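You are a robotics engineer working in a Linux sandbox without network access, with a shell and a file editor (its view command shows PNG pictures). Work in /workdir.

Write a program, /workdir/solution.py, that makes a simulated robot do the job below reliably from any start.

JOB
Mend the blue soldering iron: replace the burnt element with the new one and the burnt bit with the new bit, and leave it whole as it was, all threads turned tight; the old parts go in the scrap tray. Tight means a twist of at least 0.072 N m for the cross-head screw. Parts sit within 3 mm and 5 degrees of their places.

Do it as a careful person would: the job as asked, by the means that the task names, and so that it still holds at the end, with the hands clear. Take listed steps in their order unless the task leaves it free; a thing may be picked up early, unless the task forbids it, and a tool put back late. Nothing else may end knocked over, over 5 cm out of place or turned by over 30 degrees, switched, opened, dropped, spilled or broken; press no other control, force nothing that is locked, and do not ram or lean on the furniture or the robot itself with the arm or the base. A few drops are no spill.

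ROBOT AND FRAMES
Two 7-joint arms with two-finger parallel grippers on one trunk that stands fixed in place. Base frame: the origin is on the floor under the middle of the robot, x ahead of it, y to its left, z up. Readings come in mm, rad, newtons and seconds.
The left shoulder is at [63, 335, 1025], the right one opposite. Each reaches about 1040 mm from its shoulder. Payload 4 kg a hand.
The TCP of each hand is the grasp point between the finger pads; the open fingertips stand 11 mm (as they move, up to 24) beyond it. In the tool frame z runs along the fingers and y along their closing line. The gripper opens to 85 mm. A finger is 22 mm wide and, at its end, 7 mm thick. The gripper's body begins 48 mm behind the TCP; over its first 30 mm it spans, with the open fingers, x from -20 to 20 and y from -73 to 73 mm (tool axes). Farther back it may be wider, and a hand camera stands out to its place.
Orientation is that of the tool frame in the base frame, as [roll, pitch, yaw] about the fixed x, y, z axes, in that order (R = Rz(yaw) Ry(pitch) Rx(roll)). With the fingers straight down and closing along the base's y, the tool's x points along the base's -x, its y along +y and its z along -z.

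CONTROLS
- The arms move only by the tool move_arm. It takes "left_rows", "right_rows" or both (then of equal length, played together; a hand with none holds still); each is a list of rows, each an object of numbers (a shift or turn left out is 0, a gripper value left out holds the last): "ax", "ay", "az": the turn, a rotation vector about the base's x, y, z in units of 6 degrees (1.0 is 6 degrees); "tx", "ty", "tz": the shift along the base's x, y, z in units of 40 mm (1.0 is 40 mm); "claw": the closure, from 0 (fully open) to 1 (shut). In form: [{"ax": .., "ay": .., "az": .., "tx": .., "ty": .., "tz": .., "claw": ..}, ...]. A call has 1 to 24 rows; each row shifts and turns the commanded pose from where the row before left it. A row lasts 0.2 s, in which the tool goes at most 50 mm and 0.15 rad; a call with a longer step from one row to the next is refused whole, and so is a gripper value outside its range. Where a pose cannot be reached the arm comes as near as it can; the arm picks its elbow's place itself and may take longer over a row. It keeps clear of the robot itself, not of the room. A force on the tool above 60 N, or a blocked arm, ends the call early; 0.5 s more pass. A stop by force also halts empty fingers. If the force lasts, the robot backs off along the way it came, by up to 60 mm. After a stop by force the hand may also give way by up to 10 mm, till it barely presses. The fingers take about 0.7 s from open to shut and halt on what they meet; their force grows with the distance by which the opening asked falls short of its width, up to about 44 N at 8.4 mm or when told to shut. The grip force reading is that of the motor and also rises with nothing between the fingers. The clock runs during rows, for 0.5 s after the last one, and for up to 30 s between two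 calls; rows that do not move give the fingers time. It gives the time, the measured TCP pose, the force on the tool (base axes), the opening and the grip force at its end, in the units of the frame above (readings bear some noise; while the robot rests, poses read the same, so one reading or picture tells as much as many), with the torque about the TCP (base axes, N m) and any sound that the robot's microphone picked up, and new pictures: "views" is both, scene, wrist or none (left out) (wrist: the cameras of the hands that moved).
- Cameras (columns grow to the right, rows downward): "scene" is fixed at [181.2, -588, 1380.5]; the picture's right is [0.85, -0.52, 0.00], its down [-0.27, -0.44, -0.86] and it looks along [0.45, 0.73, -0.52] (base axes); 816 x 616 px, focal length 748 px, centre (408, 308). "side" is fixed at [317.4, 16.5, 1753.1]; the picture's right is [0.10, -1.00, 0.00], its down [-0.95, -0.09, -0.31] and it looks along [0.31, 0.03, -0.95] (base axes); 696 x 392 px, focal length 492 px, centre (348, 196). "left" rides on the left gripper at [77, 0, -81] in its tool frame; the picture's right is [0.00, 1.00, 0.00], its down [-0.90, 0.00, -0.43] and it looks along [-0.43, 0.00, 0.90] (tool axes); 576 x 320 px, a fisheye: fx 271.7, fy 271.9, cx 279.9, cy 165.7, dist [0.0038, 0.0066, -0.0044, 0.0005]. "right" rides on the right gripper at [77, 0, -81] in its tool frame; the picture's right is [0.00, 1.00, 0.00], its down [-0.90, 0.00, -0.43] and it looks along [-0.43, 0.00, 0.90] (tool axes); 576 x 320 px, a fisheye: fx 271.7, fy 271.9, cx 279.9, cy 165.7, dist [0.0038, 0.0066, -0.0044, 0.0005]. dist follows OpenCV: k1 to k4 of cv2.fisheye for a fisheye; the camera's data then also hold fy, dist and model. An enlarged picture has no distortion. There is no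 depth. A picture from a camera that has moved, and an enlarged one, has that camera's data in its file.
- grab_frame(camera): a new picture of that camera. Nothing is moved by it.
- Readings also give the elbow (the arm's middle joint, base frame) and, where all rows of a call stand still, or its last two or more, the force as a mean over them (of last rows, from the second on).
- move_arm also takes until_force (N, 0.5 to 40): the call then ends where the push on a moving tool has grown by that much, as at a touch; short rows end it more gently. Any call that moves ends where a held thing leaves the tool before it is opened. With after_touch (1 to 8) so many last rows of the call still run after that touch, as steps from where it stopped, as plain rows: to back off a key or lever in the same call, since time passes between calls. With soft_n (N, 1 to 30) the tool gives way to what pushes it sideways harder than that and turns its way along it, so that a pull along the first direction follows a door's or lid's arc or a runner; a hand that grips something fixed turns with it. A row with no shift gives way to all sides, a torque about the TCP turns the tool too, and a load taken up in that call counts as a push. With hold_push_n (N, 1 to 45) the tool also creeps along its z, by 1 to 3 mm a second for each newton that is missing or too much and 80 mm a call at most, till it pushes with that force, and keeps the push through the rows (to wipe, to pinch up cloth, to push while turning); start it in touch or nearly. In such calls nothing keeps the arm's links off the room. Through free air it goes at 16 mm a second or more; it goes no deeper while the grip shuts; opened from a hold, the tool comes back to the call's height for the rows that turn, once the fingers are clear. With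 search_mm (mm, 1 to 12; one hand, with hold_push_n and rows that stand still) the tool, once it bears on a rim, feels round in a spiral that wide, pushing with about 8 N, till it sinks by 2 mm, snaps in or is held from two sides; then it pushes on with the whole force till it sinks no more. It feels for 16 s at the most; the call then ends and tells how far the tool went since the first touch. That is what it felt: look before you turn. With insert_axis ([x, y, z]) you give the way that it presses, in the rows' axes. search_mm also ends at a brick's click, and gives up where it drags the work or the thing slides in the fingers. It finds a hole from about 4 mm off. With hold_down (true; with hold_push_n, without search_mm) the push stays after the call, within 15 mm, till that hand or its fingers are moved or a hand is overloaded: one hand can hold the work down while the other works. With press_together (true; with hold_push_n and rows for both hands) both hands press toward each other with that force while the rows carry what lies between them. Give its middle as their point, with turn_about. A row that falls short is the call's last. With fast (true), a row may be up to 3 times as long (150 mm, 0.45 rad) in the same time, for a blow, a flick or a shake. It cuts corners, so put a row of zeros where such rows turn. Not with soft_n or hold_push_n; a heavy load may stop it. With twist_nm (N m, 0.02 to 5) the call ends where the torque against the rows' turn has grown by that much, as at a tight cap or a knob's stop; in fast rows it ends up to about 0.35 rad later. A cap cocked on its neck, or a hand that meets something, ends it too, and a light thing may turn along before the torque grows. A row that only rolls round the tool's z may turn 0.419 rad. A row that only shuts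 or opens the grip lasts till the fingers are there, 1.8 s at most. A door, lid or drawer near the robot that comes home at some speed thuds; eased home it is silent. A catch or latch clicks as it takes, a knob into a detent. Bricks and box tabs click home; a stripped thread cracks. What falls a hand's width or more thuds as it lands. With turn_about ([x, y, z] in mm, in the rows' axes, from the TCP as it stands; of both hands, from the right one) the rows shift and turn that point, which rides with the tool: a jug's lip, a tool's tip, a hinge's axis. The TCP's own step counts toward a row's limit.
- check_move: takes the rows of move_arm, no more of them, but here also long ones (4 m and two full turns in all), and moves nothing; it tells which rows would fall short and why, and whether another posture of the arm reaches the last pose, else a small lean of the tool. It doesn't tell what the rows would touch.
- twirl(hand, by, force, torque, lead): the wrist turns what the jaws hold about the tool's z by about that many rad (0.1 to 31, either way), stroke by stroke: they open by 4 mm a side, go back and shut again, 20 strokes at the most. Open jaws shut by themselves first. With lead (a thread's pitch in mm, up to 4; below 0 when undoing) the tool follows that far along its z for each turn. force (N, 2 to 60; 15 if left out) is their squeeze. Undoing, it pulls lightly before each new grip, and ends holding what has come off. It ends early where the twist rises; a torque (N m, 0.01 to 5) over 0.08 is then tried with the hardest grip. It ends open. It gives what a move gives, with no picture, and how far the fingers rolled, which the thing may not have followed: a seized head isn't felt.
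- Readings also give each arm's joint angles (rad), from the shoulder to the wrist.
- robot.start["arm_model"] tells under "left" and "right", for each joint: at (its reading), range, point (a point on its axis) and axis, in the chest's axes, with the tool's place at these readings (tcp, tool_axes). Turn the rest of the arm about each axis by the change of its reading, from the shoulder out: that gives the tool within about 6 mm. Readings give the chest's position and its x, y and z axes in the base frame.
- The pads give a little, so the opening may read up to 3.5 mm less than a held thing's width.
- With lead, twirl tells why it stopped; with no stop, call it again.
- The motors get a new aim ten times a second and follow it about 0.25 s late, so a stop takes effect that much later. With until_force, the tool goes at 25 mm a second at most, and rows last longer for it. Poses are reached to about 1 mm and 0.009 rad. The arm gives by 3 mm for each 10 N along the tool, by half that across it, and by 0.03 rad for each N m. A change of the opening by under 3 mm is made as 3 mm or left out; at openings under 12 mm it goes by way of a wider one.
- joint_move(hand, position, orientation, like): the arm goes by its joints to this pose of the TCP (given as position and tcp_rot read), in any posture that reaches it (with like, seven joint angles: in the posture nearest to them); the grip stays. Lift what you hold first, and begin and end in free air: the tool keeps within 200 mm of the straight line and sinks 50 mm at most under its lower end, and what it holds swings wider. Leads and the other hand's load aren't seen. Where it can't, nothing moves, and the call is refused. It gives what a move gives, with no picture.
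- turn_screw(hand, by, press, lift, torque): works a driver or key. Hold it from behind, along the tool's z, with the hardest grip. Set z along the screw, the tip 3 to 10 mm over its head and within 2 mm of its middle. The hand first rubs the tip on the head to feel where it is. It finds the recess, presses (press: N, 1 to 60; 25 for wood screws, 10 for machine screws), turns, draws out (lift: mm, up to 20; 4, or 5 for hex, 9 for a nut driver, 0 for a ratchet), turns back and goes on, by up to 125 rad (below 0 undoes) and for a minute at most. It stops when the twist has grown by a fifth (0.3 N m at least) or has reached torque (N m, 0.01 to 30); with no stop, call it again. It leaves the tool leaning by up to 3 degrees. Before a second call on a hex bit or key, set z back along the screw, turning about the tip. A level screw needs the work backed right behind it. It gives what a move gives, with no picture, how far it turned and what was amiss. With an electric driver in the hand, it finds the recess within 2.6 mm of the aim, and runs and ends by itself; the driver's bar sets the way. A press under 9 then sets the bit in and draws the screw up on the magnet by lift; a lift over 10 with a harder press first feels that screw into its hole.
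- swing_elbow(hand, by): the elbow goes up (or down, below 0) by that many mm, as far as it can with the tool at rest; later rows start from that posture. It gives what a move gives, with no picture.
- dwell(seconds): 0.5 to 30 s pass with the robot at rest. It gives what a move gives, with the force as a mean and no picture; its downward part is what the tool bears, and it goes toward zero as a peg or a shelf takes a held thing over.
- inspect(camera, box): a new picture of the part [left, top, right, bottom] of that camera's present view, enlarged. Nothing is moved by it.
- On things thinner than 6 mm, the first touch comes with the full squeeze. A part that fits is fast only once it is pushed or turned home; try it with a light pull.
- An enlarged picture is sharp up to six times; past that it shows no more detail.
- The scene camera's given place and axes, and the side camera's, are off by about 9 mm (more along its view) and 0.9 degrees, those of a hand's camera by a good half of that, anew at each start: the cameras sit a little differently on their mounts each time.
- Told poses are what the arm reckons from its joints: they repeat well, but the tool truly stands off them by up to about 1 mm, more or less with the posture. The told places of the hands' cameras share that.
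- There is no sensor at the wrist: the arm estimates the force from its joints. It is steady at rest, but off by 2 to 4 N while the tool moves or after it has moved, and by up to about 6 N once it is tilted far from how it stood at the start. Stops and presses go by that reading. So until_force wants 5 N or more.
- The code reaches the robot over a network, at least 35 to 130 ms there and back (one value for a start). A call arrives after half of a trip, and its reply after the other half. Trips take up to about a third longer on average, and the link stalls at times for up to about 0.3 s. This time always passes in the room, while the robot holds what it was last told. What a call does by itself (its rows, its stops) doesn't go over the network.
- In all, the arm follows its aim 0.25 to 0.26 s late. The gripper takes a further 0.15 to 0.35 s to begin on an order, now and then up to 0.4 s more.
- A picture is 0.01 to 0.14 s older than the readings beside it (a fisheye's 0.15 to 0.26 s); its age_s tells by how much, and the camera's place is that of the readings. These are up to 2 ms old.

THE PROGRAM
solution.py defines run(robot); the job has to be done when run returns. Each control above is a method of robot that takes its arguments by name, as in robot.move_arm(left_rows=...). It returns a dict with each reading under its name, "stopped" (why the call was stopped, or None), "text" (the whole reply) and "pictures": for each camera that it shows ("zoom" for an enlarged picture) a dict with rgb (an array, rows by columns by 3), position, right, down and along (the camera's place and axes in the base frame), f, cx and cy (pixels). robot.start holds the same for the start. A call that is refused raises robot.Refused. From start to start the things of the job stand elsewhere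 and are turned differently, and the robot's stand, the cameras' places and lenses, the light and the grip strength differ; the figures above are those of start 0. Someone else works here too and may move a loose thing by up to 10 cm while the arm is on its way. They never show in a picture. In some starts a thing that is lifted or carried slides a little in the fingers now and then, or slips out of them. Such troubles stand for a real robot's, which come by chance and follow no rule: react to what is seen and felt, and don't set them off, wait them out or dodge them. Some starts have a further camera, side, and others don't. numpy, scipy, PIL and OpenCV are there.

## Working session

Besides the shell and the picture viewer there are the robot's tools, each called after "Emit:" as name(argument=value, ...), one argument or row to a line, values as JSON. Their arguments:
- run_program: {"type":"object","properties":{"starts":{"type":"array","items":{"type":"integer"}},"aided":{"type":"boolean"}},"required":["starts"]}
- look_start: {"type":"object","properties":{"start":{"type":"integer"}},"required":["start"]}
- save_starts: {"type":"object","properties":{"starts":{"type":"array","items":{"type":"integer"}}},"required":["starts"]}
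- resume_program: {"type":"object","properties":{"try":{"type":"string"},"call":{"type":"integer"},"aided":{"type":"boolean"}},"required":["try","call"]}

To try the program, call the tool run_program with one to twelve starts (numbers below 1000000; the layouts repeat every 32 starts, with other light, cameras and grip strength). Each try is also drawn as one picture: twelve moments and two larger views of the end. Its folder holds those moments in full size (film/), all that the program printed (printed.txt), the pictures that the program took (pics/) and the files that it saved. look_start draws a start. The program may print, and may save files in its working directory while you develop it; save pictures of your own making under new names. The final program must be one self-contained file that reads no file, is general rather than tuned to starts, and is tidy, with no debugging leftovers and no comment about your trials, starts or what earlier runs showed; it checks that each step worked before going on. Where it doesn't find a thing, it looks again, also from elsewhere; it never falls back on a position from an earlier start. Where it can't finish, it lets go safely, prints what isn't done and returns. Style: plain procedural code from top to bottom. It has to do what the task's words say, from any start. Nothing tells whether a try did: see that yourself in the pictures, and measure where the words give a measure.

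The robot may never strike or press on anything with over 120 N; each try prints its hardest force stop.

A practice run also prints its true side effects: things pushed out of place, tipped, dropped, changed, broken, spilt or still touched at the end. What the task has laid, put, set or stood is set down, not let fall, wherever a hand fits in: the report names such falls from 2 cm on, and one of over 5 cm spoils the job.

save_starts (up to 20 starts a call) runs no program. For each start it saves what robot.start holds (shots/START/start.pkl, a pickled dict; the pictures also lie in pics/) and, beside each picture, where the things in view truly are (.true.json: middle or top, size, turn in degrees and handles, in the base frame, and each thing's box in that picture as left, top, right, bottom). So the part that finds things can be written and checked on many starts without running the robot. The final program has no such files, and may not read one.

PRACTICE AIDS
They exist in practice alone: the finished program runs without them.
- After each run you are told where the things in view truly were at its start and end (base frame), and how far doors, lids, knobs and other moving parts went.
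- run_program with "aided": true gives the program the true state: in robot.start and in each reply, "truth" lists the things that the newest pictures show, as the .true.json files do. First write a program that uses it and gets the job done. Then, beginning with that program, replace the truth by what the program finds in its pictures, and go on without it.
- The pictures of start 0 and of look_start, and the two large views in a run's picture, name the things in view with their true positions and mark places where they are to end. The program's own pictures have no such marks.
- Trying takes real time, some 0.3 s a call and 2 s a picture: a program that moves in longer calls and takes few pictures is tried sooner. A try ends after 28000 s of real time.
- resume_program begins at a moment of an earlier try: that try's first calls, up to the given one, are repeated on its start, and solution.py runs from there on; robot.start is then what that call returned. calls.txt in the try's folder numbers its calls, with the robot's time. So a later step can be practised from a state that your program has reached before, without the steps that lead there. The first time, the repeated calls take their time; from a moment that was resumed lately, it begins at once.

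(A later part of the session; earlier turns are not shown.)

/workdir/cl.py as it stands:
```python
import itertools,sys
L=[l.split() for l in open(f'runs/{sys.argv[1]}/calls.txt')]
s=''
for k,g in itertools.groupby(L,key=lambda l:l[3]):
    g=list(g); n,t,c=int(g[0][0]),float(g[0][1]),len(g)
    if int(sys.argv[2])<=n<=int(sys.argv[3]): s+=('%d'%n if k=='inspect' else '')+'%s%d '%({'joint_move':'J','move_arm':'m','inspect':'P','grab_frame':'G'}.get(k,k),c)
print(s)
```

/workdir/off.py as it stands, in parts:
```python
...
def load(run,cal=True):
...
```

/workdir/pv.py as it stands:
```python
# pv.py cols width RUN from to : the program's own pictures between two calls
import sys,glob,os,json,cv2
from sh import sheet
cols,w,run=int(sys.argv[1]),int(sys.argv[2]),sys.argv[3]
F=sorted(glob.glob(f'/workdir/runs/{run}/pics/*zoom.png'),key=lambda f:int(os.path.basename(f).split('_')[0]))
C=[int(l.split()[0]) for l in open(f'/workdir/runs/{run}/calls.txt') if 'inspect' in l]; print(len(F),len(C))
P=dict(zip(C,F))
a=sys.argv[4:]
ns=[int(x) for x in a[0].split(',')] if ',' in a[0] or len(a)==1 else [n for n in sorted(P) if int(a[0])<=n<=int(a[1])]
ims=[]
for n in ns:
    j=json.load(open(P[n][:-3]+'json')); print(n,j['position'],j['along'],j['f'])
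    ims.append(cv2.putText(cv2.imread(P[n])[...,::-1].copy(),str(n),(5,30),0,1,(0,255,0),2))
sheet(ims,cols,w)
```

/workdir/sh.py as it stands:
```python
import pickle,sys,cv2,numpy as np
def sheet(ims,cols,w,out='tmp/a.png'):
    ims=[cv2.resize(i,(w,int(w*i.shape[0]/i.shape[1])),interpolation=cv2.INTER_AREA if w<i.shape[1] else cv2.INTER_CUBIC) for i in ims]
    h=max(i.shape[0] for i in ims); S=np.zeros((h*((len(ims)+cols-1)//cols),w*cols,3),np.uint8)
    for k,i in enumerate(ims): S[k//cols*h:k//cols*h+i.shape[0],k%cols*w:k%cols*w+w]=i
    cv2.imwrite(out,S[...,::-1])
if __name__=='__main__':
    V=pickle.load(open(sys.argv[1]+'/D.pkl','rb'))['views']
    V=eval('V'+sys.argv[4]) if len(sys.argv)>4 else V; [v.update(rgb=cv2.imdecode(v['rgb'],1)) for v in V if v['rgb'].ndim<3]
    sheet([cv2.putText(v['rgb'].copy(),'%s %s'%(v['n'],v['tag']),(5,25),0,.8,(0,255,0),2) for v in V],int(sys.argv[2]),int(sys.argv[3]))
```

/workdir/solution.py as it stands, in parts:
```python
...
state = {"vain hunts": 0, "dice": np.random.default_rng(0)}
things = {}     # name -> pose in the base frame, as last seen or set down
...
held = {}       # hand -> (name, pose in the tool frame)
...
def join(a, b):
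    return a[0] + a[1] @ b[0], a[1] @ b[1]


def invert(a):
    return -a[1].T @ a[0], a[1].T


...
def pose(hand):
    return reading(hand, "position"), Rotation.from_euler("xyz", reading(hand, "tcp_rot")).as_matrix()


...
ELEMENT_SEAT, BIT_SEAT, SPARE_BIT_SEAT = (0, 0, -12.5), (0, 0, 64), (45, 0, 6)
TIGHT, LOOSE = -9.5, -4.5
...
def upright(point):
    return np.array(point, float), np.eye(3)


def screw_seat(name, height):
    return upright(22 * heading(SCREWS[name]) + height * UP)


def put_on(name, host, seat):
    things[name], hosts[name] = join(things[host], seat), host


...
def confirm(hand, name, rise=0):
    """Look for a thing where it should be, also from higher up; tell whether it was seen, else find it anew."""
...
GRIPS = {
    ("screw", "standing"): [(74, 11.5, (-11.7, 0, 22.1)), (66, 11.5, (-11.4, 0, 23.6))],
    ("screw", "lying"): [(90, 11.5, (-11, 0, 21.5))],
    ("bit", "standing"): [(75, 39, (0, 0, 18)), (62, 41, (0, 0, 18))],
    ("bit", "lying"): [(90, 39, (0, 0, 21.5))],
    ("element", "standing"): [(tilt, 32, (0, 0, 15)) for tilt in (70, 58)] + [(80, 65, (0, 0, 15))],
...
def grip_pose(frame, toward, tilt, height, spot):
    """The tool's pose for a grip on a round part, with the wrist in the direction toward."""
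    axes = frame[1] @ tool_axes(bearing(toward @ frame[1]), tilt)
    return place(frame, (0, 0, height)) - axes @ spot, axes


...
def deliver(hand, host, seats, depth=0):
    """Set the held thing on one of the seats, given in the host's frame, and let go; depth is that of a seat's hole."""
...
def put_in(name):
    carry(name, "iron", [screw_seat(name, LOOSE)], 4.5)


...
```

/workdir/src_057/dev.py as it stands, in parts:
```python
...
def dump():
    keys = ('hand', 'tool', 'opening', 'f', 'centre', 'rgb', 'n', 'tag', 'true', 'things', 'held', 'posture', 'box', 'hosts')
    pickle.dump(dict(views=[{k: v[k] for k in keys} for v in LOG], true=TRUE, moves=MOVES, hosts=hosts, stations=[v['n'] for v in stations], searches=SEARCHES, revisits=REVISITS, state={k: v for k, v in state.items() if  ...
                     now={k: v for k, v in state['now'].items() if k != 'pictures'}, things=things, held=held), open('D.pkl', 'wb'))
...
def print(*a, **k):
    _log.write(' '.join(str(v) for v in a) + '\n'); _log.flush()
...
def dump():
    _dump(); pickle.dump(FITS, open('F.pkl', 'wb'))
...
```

```bash
cd /workdir && cat src/p[1-9].py > final_060.py && rm -rf src_060 && cp -r src src_060 && cat > exp2.py <<'E'

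def run(robot):
    import traceback
    state.update(robot=robot, now=robot.start, calls=0, tag='9')
    state['mounts'], state['bench'] = pickle.load(open('/workdir/runs/058_start1027/cal.pkl', 'rb'))
    state['arms'] = robot.start.get('arm_model') or pickle.load(open('/workdir/runs/053_start1010/cp1.pkl', 'rb'))[0]['arms']
    things['iron'] = upright((675, 70, 881)); put_on('new element', 'iron', upright(ELEMENT_SEAT)); put_on('third screw', 'iron', screw_seat('third screw', LOOSE))
    things['leaflet'] = upright((900, 70, 740)); state['lifted'] = pose('right')[0]
    s = upright((0, 0, 0)); held['right'] = 'second screw', join(invert(grip_pose(s, X, *GRIPS['screw', 'standing'][1])), s)
    try:
        deliver('right', 'iron', [screw_seat('second screw', LOOSE)], 4.5)
        print(confirm('right', 'second screw'))
        for n in ('second screw', 'second screw', 'third screw'): put_in(n)
    except Exception: print(traceback.format_exc()[-1500:])
    dump()
E
cat src/p[1-9].py src/dev.py exp2.py > solution.py
```

```text
(no output)
```

Emit:
resume_program(
  try="058_start1027",
  call=699,
  aided=true,
)

```text
start 1027: the program ran to its end; ended at 1579 s after 92 calls; force stops 0; side effects: none; picture: runs/060_start1027/film.png
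truly, at the start (base frame, mm): new element middle [550.0, 232.0, 789.0], turned -80.0 degrees; new bit middle [683.0, 296.0, 777.0], turned -83.0 degrees; cross-head screw middle [686.0, 51.0, 882.0], turned -90.0 degrees; cross-head screw middle [653.0, 70.0, 882.0], turned -90.0 degrees; burnt element middle [675.0, 70.0, 918.0], turned -90.0 degrees; burnt bit middle [675.0, 70.0, 977.0], turned -90.0 degrees; iron scrap top [730.0, -316.0, 744.0], turned -81.0 degrees
truly, at the end (base frame, mm): new element middle [675.0, 70.0, 918.0], turned 150.0 degrees; new bit middle [683.0, 296.0, 777.0], turned -83.0 degrees; cross-head screw middle [686.0, 51.0, 887.0], turned -156.0 degrees; cross-head screw middle [686.0, 89.0, 887.0], turned -154.0 degrees; cross-head screw middle [706.0, -94.0, 761.0], turned 99.0 degrees; burnt element middle [733.0, -329.0, 764.0], turned -122.0 degrees; burnt bit middle [725.0, -281.0, 748.0], turned 99.0 degrees; iron scrap top [731.0, -315.0, 744.0], turned -81.0 degrees
```

```bash
cd /workdir && cp final_060.py solution.py; r=$(ls -td runs/* | head -1); echo $r; grep -vE "fit#.*'screw'\]" $r/log.txt | cut -c1-200
```

```text
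runs/060_start1027
>deliver  c 0 t 1452.3
INSPECT HAS NO READINGS
  fit#0 v [2] ['iron', 'element'] q 0.74 d [-0.47  2.51 -1.43] [-0.   -0.    0.17]
 confirm (right,iron,0) -> True 
   STOP 9 move_arm stopped in row 6 (right hand): TOUCH
 lower_into  -> True foot-goal [ 0.24 -0.87  0.21] F [-0.8 -3.1  5.1] TRUE [686.0, 51.0, 887.0] [877.0, 896.0] tilt 0 yaw -172.0
 fit#3 v [13] ['iron', 'element'] q 0.74 d [ 0.05  0.81 -1.58] [-0.   -0.   -0.18]
confirm (right,second screw) -> True 
True
>take (second screw,(<[685.9  52.8 875.1] z[-0.  0.  1.]>)) c 13 t 1466.7
 choose_grip  -> (2.69,right,(74,11.50,(-11.70,0,22.10)),[-0.19  1.43 -0.82  0.6  -0.46  1.45  1.82]) 
  fit#5 v [16] ['iron', 'element'] q 0.74 d [-0.1   1.15  0.58] [-0.   -0.   -0.01]
 confirm (right,second screw,0) -> True 
 grip_and_lift  -> True w 9.0 F [-3.2 -2.4  1.2]
take  -> right 
>deliver  c 23 t 1478.9
  fit#7 v [25] ['iron', 'element'] q 0.69 d [ 0.07 -0.19 -0.33] [-0.    0.   -0.03]
 confirm (right,iron,0) -> True 
 lower_into  -> True foot-goal [-0.74  0.88 -2.46] F [-4.6  0.3  3.2] TRUE [686.0, 51.0, 887.0] [877.0, 896.0] tilt 0 yaw -158.0
 fit#10 v [37] ['iron', 'element'] q 0.72 d [-0.52  1.25 -1.09] [-0.   -0.   -0.39]
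confirm (right,second screw,0) -> True 
>take (second screw,(<[685.5  52.9 875.8] z[-0.  0.  1.]>)) c 39 t 1503.2
 choose_grip  -> (2.98,right,(74,11.50,(-11.70,0,22.10)),[-0.03  1.33 -0.08  0.62 -1.16  1.64  1.99]) 
  fit#12 v [43] ['iron', 'element'] q 0.74 d [-0.04  0.14 -0.5 ] [-0.   -0.    0.02]
 confirm (right,second screw,0) -> True 
 grip_and_lift  -> True w 9.0 F [-2.  -3.6  0.5]
take  -> right 
>deliver  c 50 t 1518.3
  fit#14 v [52] ['iron', 'element'] q 0.70 d [ 0.2   0.26 -0.03] [-0.   -0.   -0.04]
 confirm (right,iron,0) -> True 
   STOP 60 move_arm stopped in row 4 (right hand): TOUCH
 lower_into  -> True foot-goal [-0.53  0.64 -2.77] F [-3.3 -1.3  2.9] TRUE [686.0, 51.0, 887.0] [877.0, 896.0] tilt 0 yaw -156.0
 fit#17 v [64] ['iron', 'element'] q 0.71 d [-0.74  1.9  -1.41] [-0.   -0.   -0.11]
confirm (right,second screw,0) -> True 
>take (third screw,(<[685.2  91.4 875.3] z[-0.  0.  1.]>)) c 66 t 1541.6
 choose_grip  -> (3.11,left,(74,11.50,(-11.70,0,22.10)),[-0.28  1.42 -0.4   0.45 -0.8   1.79  1.92]) 
  fit#19 v [70] ['iron', 'element'] q 0.71 d [ 0.27 -3.29  1.46] [ 0.    0.   -0.01]
 confirm (left,third screw,0) -> True 
 grip_and_lift  -> True w 9.0 F [1.2 0.3 1.8]
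take  -> left 
>deliver  c 75 t 1556.5
  fit#21 v [77] ['iron', 'element'] q 0.75 d [ 0.2  -0.49  0.15] [0.   0.   0.06]
 confirm (left,iron,0) -> True 
 lower_into  -> True foot-goal [-0.51 -0.26 -0.8 ] F [-2.  -0.8  8. ] TRUE [686.0, 89.0, 887.0] [877.0, 896.0] tilt 0 yaw -155.0
 fit#24 v [90] ['iron', 'element'] q 0.73 d [-0.55 -0.14 -1.27] [ 0.    0.   -0.13]
confirm (left,third screw,0) -> True 
```

```bash
cd /workdir && cmp solution.py final_060.py && python -c "import solution; print('ok')" && awk 'length>120' solution.py | wc -l
```

```text
ok
0
```

Emit:
run_program(
  starts=[1029,1030,1031,1032],
)

```text
start 1029: the program ran to its end; ended at 2434 s after 1170 calls; force stops 0; side effects: none; picture: runs/061_start1029/film.png
truly, at the start (base frame, mm): new element middle [528.0, -9.0, 789.0], turned -20.0 degrees; new bit middle [568.0, 154.0, 777.0], turned -70.0 degrees; cross-head screw middle [636.0, -49.0, 882.0], turned -90.0 degrees; cross-head screw middle [603.0, -30.0, 882.0], turned -90.0 degrees; burnt element middle [625.0, -30.0, 918.0], turned -90.0 degrees; burnt bit middle [625.0, -30.0, 977.0], turned -90.0 degrees; iron scrap top [712.0, -379.0, 744.0], turned -88.0 degrees
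truly, at the end (base frame, mm): new element middle [625.0, -30.0, 918.0], turned -31.0 degrees; new bit middle [625.0, -30.0, 977.0], turned -60.0 degrees; cross-head screw middle [636.0, -49.0, 882.0], turned 96.0 degrees; cross-head screw middle [636.0, -11.0, 882.0], turned -26.0 degrees; cross-head screw middle [603.0, -30.0, 882.0], turned 38.0 degrees; burnt element middle [711.0, -397.0, 764.0], turned -129.0 degrees; burnt bit middle [711.0, -346.0, 748.0], turned 91.0 degrees; iron scrap top [711.0, -378.0, 744.0], turned -89.0 degrees; cross screwdriver middle [495.0, -271.0, 755.0], turned 53.0 degrees
The iron is mended.

start 1030: the program ran to its end; ended at 2482 s after 1188 calls; force stops 0; side effects: none; picture: runs/061_start1030/film.png
truly, at the start (base frame, mm): new element middle [612.0, 214.0, 789.0], turned 41.0 degrees; new bit middle [737.0, 257.0, 777.0], turned -107.0 degrees; cross-head screw middle [686.0, 139.0, 882.0], turned -90.0 degrees; cross-head screw middle [653.0, 120.0, 882.0], turned -90.0 degrees; burnt element middle [675.0, 120.0, 918.0], turned -90.0 degrees; burnt bit middle [675.0, 120.0, 977.0], turned -90.0 degrees; iron scrap top [778.0, -277.0, 744.0], turned -76.0 degrees; cross screwdriver middle [541.0, -86.0, 755.0], turned 84.0 degrees; screw block middle [640.0, -69.0, 751.0], turned -81.0 degrees
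truly, at the end (base frame, mm): new element middle [675.0, 120.0, 918.0], turned 31.0 degrees; new bit middle [676.0, 120.0, 977.0], turned -114.0 degrees; cross-head screw middle [686.0, 101.0, 882.0], turned 97.0 degrees; cross-head screw middle [686.0, 139.0, 882.0], turned 57.0 degrees; cross-head screw middle [653.0, 120.0, 882.0], turned -20.0 degrees; burnt element middle [782.0, -289.0, 764.0], turned 108.0 degrees; burnt bit middle [773.0, -246.0, 748.0], turned 105.0 degrees; iron scrap top [779.0, -276.0, 744.0], turned -76.0 degrees
The iron is mended.

start 1031: the program ran to its end; ended at 2380 s after 1194 calls; force stops 0; side effects: none; picture: runs/061_start1031/film.png
truly, at the start (base frame, mm): new element middle [518.0, 376.0, 789.0], turned -45.0 degrees; new bit middle [530.0, 257.0, 777.0], turned -117.0 degrees; cross-head screw middle [636.0, 51.0, 882.0], turned -90.0 degrees; cross-head screw middle [636.0, 89.0, 882.0], turned -90.0 degrees; cross-head screw middle [603.0, 70.0, 882.0], turned -90.0 degrees; burnt element middle [625.0, 70.0, 918.0], turned -90.0 degrees; burnt bit middle [625.0, 70.0, 977.0], turned -90.0 degrees; iron scrap top [652.0, -319.0, 744.0], turned -98.0 degrees; cross screwdriver middle [490.0, -147.0, 755.0], turned 92.0 degrees; spares block middle [550.0, 297.0, 751.0], turned -117.0 degrees
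truly, at the end (base frame, mm): new element middle [625.0, 70.0, 918.0], turned -91.0 degrees; new bit middle [625.0, 69.0, 977.0], turned -99.0 degrees; cross-head screw middle [636.0, 51.0, 882.0], turned 84.0 degrees; cross-head screw middle [636.0, 89.0, 882.0], turned 66.0 degrees; cross-head screw middle [603.0, 70.0, 882.0], turned 56.0 degrees; burnt element middle [651.0, -336.0, 764.0], turned -107.0 degrees; burnt bit middle [664.0, -291.0, 748.0], turned 84.0 degrees; iron scrap top [652.0, -322.0, 744.0], turned -96.0 degrees; spares block middle [550.0, 297.0, 751.0], turned -117.0 degrees
The iron is mended.

start 1032: the program ran to its end; ended at 7118 s after 3515 calls; force stops 0; side effects: none; picture: runs/061_start1032/film.png
truly, at the start (base frame, mm): new element middle [556.0, 161.0, 789.0], turned -77.0 degrees; new bit middle [604.0, 260.0, 777.0], turned -124.0 degrees; cross-head screw middle [686.0, 51.0, 882.0], turned -90.0 degrees; cross-head screw middle [653.0, 70.0, 882.0], turned -90.0 degrees; burnt element middle [675.0, 70.0, 918.0], turned -90.0 degrees; burnt bit middle [675.0, 70.0, 977.0], turned -90.0 degrees; iron scrap top [704.0, -324.0, 744.0], turned -117.0 degrees
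truly, at the end (base frame, mm): new element middle [675.0, 70.0, 918.0], turned -90.0 degrees; new bit middle [604.0, 260.0, 777.0], turned -124.0 degrees; cross-head screw middle [686.0, 51.0, 887.0], turned 174.0 degrees; cross-head screw middle [653.0, 83.0, 887.0], turned -27.0 degrees; burnt element middle [664.0, -281.0, 764.0], turned -151.0 degrees; burnt bit middle [690.0, -315.0, 748.0], turned -105.0 degrees; iron scrap top [688.0, -288.0, 744.0], turned -106.0 degrees
Trouble in putting in the first screw: the first screw could not be taken
Trouble in putting in the first screw: the right hand finds no way to get there
Trouble in putting in the first screw: the right hand finds no way to get there
Trouble in putting in the first screw: the right hand finds no way to get there
Trouble in putting in the first screw: the right hand finds no way to get there
Trouble in putting in the first screw: the right hand finds no way to get there
Not done: putting in the first screw; tightening the screws; fitting the new bit.
```

```bash
cd /workdir; ls -ld --time-style=full-iso runs/061* runs/058*| awk '{print $7,$9}'; for r in runs/061_start10*; do b=$(basename $r); echo -n "$b: "; python cl.py $b 0 900 | grep -oE "P2 m[0-9]+" | sed 's/P2 m//' | tr '\n' ' '; echo; done; python cl.py 061_start1032 600 850; python pv.py 4 400 061_start1032 660 790
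```

```text
20:48:19.193965865 runs/058_start1025
20:46:19.725961499 runs/058_start1026
22:29:41.462188167 runs/058_start1027
20:47:46.989964688 runs/058_start1028
23:36:44.958335223 runs/061_start1029
23:37:15.510336340 runs/061_start1030
23:35:34.890332662 runs/061_start1031
00:26:47.130444950 runs/061_start1032
061_start1029: 5 1 1 1 1 1 1 9 11 10 5 10 10 25 11 1 1 1 1 
061_start1030: 5 1 1 1 1 1 1 1 1 9 11 11 5 9 11 11 9 1 1 
061_start1031: 5 1 1 1 1 1 1 10 9 23 5 11 9 10 10 1 1 
061_start1032: 5 1 1 1 1 1 1 24 10 10 5 10 10 11 16 
602P1 J2 m1 J6 612P1 m7 J8 628P2 m10 640P1 J2 m1 J5 649P1 m6 J10 666P2 m10 678P1 J2 m1 J2 684P1 m7 J1 693P2 m11 706P1 J2 m1 J5 715P1 m7 J1 724P2 m16 J1 743P1 m1 745P1 m1 747P1 J3 m2 753P1 J2 756P1 J2 759P1 J3 m2 765P1 J11 777P1 J1 779P1 J4 784P1 J5 790P1 J3 794P1 J2 797P1 J6 804P1 J3 808P1 J6 815P1 J1 817P1 J1 819P1 J2 822P1 J5 m1 829P1 J7 837P1 J1 839P1 J6 846P1 J1 848P1 J4 
803 803
666 [681.4, 244.5, 1020.2] [-0.0315, -0.7509, -0.6597] 1348.9
667 [681.3, 244.6, 1020.1] [-0.0314, -0.7509, -0.6597] 1171.9
678 [689.0, 216.0, 1016.9] [-0.0211, -0.7454, -0.6664] 1197.3
684 [638.2, -186.3, 893.1] [0.2295, 0.713, -0.6626] 365.1
693 [672.4, -105.0, 1022.5] [0.0105, 0.753, -0.658] 1385.9
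694 [672.4, -105.0, 1022.4] [0.0106, 0.753, -0.658] 1241.3
706 [684.2, -76.3, 1018.9] [0.0068, 0.7535, -0.6575] 1223.8
715 [554.0, -6.6, 910.0] [0.6161, -0.2016, -0.7615] 350.8
724 [520.9, 73.4, 1044.1] [0.6479, -0.0138, -0.7616] 1328.3
725 [520.9, 73.3, 1044.2] [0.6481, -0.0141, -0.7614] 1190.2
743 [525.0, 68.6, 1017.3] [0.7449, -0.0014, -0.6672] 1214.1
745 [510.7, 68.4, 1051.8] [0.7448, -0.0017, -0.6672] 1445.3
747 [496.0, 68.6, 1085.5] [0.7447, -0.0017, -0.6674] 1642.8
753 [524.3, 232.4, 963.6] [0.3215, -0.3753, -0.8693] 371.9
756 [536.7, 173.9, 1000.0] [-0.0036, 0.008, -1.0] 1040.3
759 [501.3, 296.1, 946.7] [0.1685, -0.4608, -0.8713] 1038.5
765 [567.2, -120.2, 965.2] [0.2127, 0.4475, -0.8686] 371.7
777 [609.6, -28.3, 999.8] [-0.0024, -0.0045, -1.0] 1688.5
779 [505.4, -98.9, 946.1] [0.3839, 0.3055, -0.8714] 1683.8
784 [637.9, -55.1, 1001.0] [-0.0081, -0.0035, -1.0] 2148.7
790 [564.6, -158.6, 948.1] [0.3087, 0.3789, -0.8725] 2148.7
```

View /workdir/tmp/a.png

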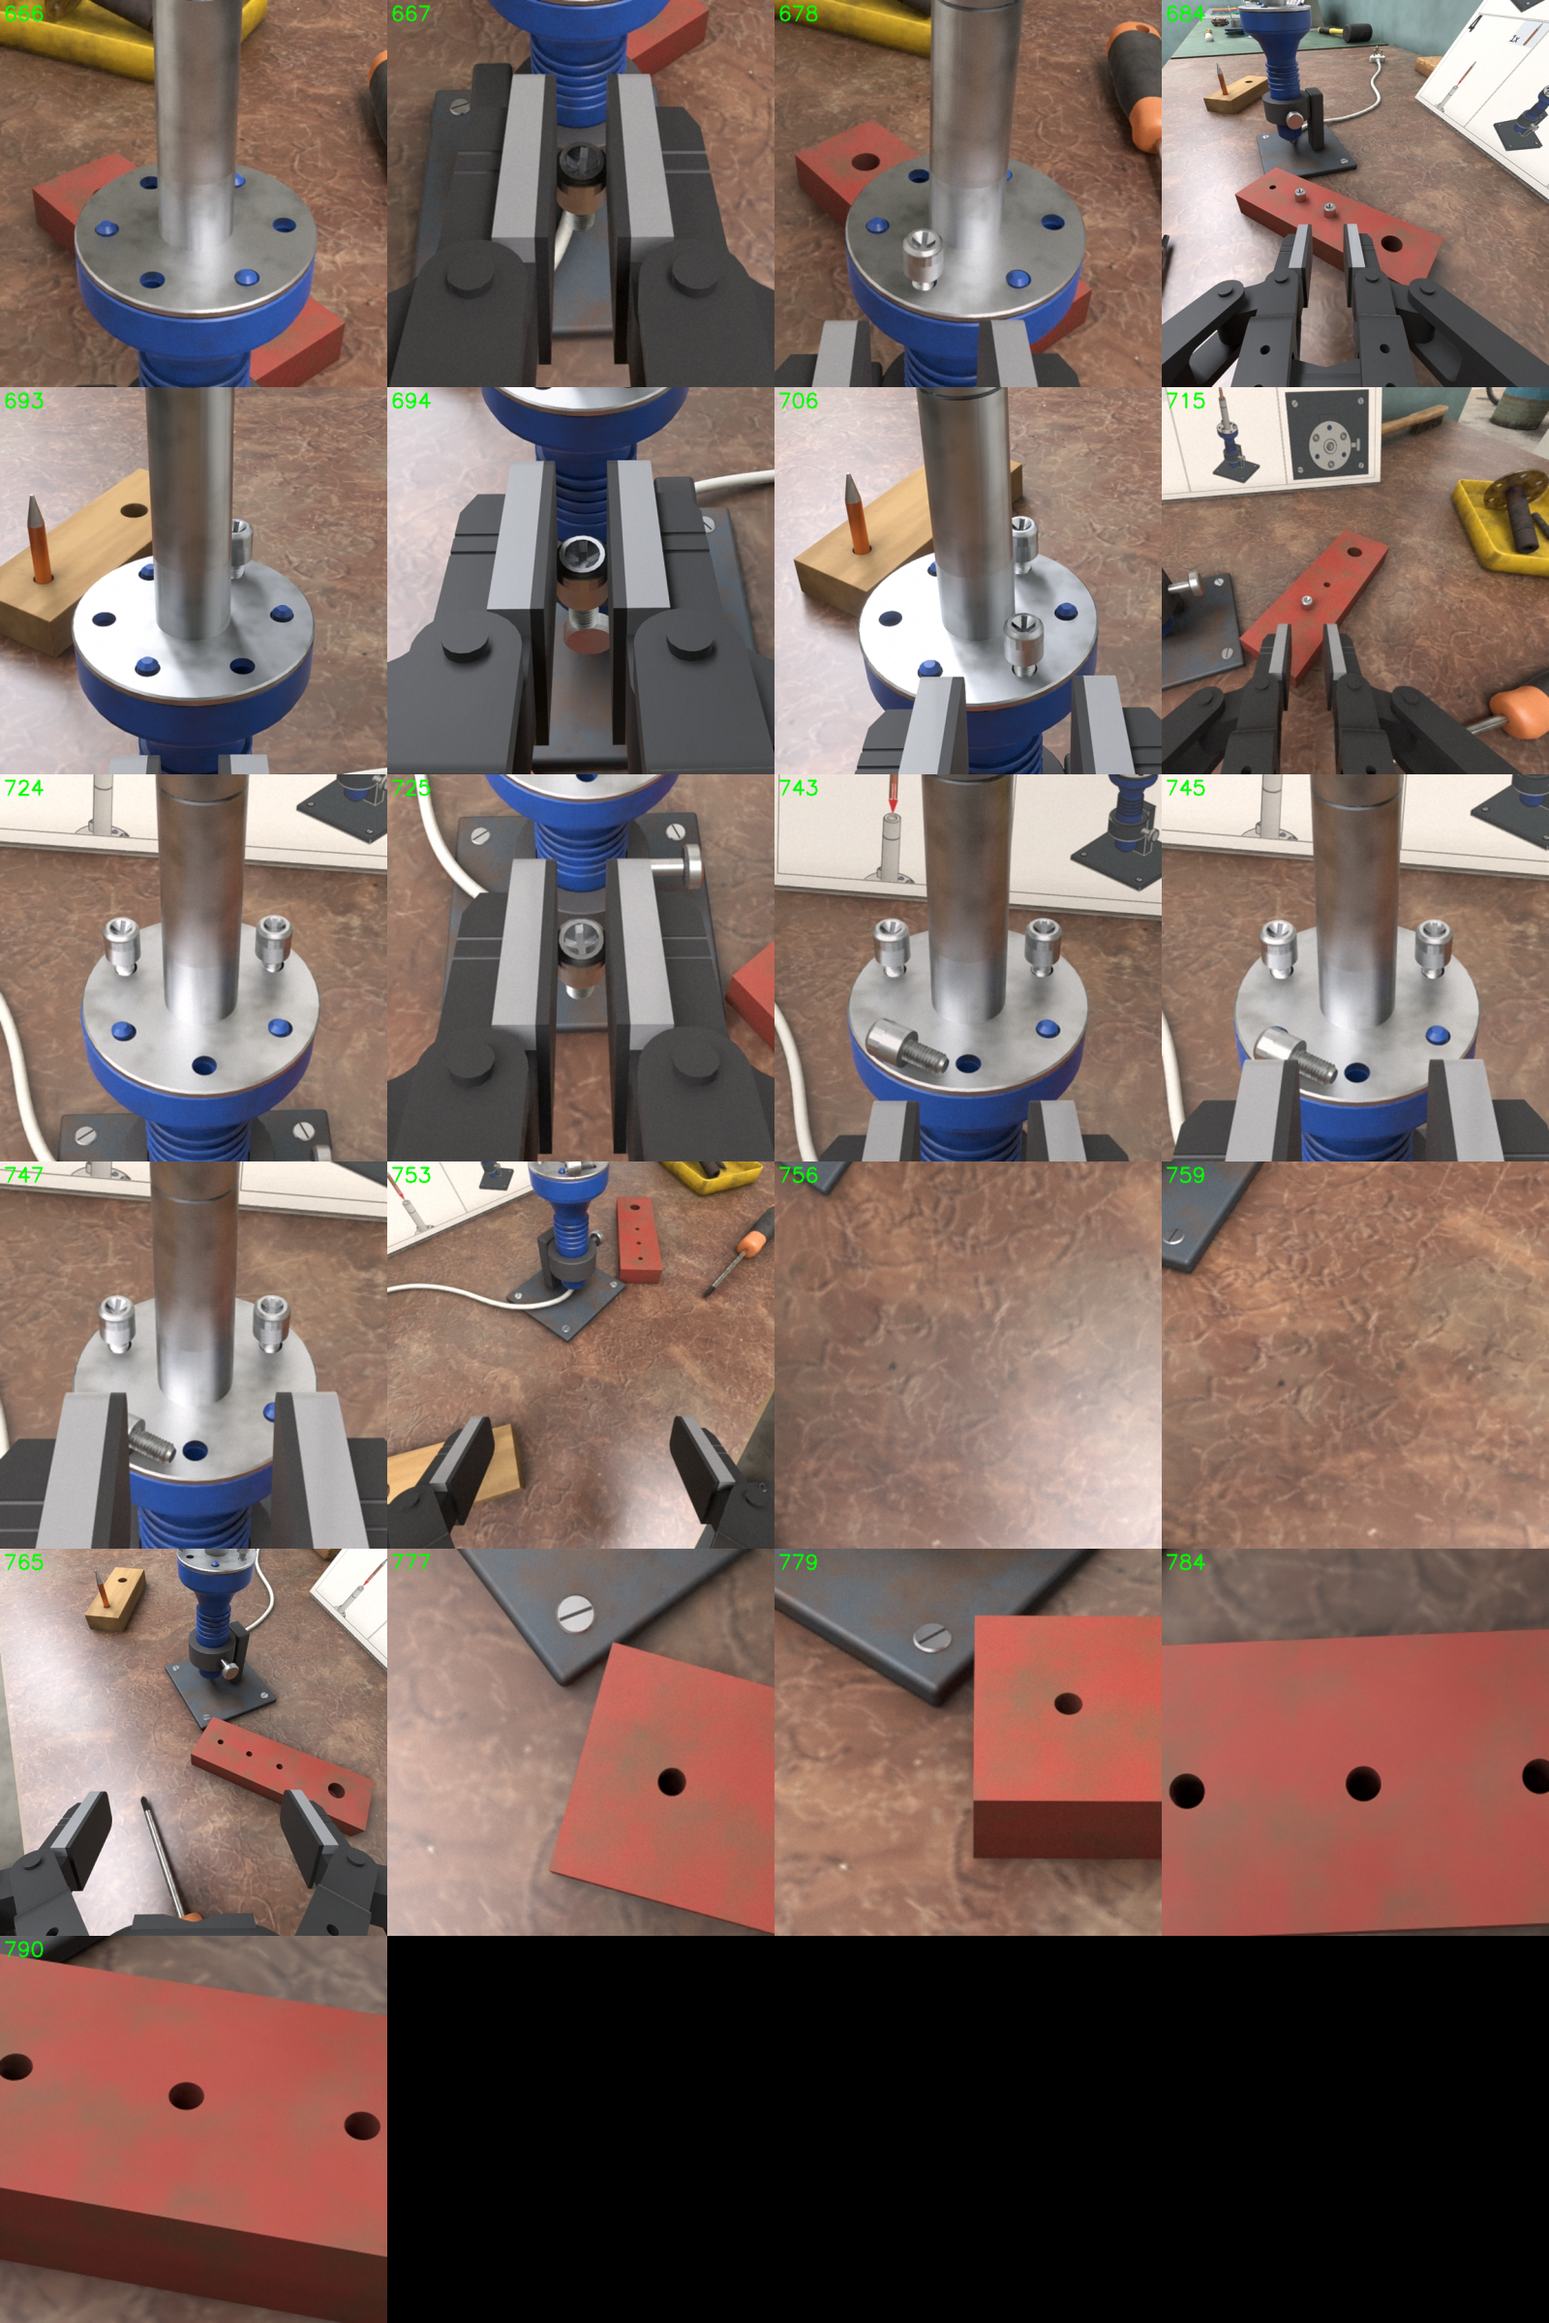

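```bash
cd /workdir && ls && cmp solution.py final_060.py && wc -l solution.py src/*.py && nproc
```

```text
cal0.py
cal1.py
cal2.py
cl.py
dims.py
drops.py
e.py
ed.py
endv.py
exp1.py
exp2.py
exp_head.py
final_044.py
final_052.py
final_054.py
final_057.py
final_060.py
fv.py
kin.py
lg.sh
lib0.py
log.txt
mk.sh
mkdrops.py
off.py
offall.py
pics
probe_look.py
pv.py
runs
sh.py
shots
solution.py
src
src_031
src_032
src_033
src_034
src_035
src_036
src_044
src_050
src_051
src_052
src_053
src_054
src_057
src_060
start0
t1.py
t2.py
t_absent.py
t_aim.py
t_aim2.py
t_all.py
t_all2.py
t_b1.py
t_b2.py
t_balls.py
t_bare.py
t_bare2.py
t_bench.py
t_c2.py
t_c3.py
t_cam.py
t_cases.py
t_ch.py
t_d1.py
t_d2.py
t_d3.py
t_d4.py
t_d5.py
t_d6.py
t_diff.py
t_drop.py
t_drv.py
t_drv2.py
t_drv3.py
t_e1.py
t_e2.py
t_e3.py
t_e37.py
t_e38.py
t_e4.py
t_e5.py
t_e6.py
t_e7.py
t_e8.py
t_e9.py
t_elb.py
t_fl.py
t_g1.py
t_g2.py
t_g3.py
t_g4.py
t_g5.py
t_h.py
t_h2.py
t_hand.py
t_hv.py
t_kin.py
t_last.py
t_leaf.py
t_lean.py
t_lie.py
t_lie2.py
t_m.py
t_m2.py
t_near.py
t_near2.py
t_nov.py
t_pairs.py
t_pass.py
t_paths.py
t_pk.py
t_post.py
t_pr.py
t_q.py
t_q2.py
t_q3.py
t_r.py
t_r11.py
t_reach.py
t_ref.py
t_refit.py
t_rel.py
t_rel2.py
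t_s1.py
t_s2.py
t_search.py
t_sh.py
t_slide.py
t_spin.py
t_st.py
t_stand.py
t_str.py
t_sv.py
t_tip.py
t_tool.py
t_tool2.py
t_w1.py
t_w2.py
t_w3.py
t_w4.py
t_w5.py
t_way.py
t_when.py
th.py
tmp
tools_sheet.py
vc.py
vf.py
vis0.py
vv.py
vz.py
  1880 solution.py
   197 src/dev.py
   403 src/p1.py
    71 src/p2.py
    40 src/p3.py
   344 src/p4.py
    55 src/p5.py
   284 src/p6.py
   291 src/p7.py
   250 src/p8.py
   142 src/p9.py
  3957 total
2
```

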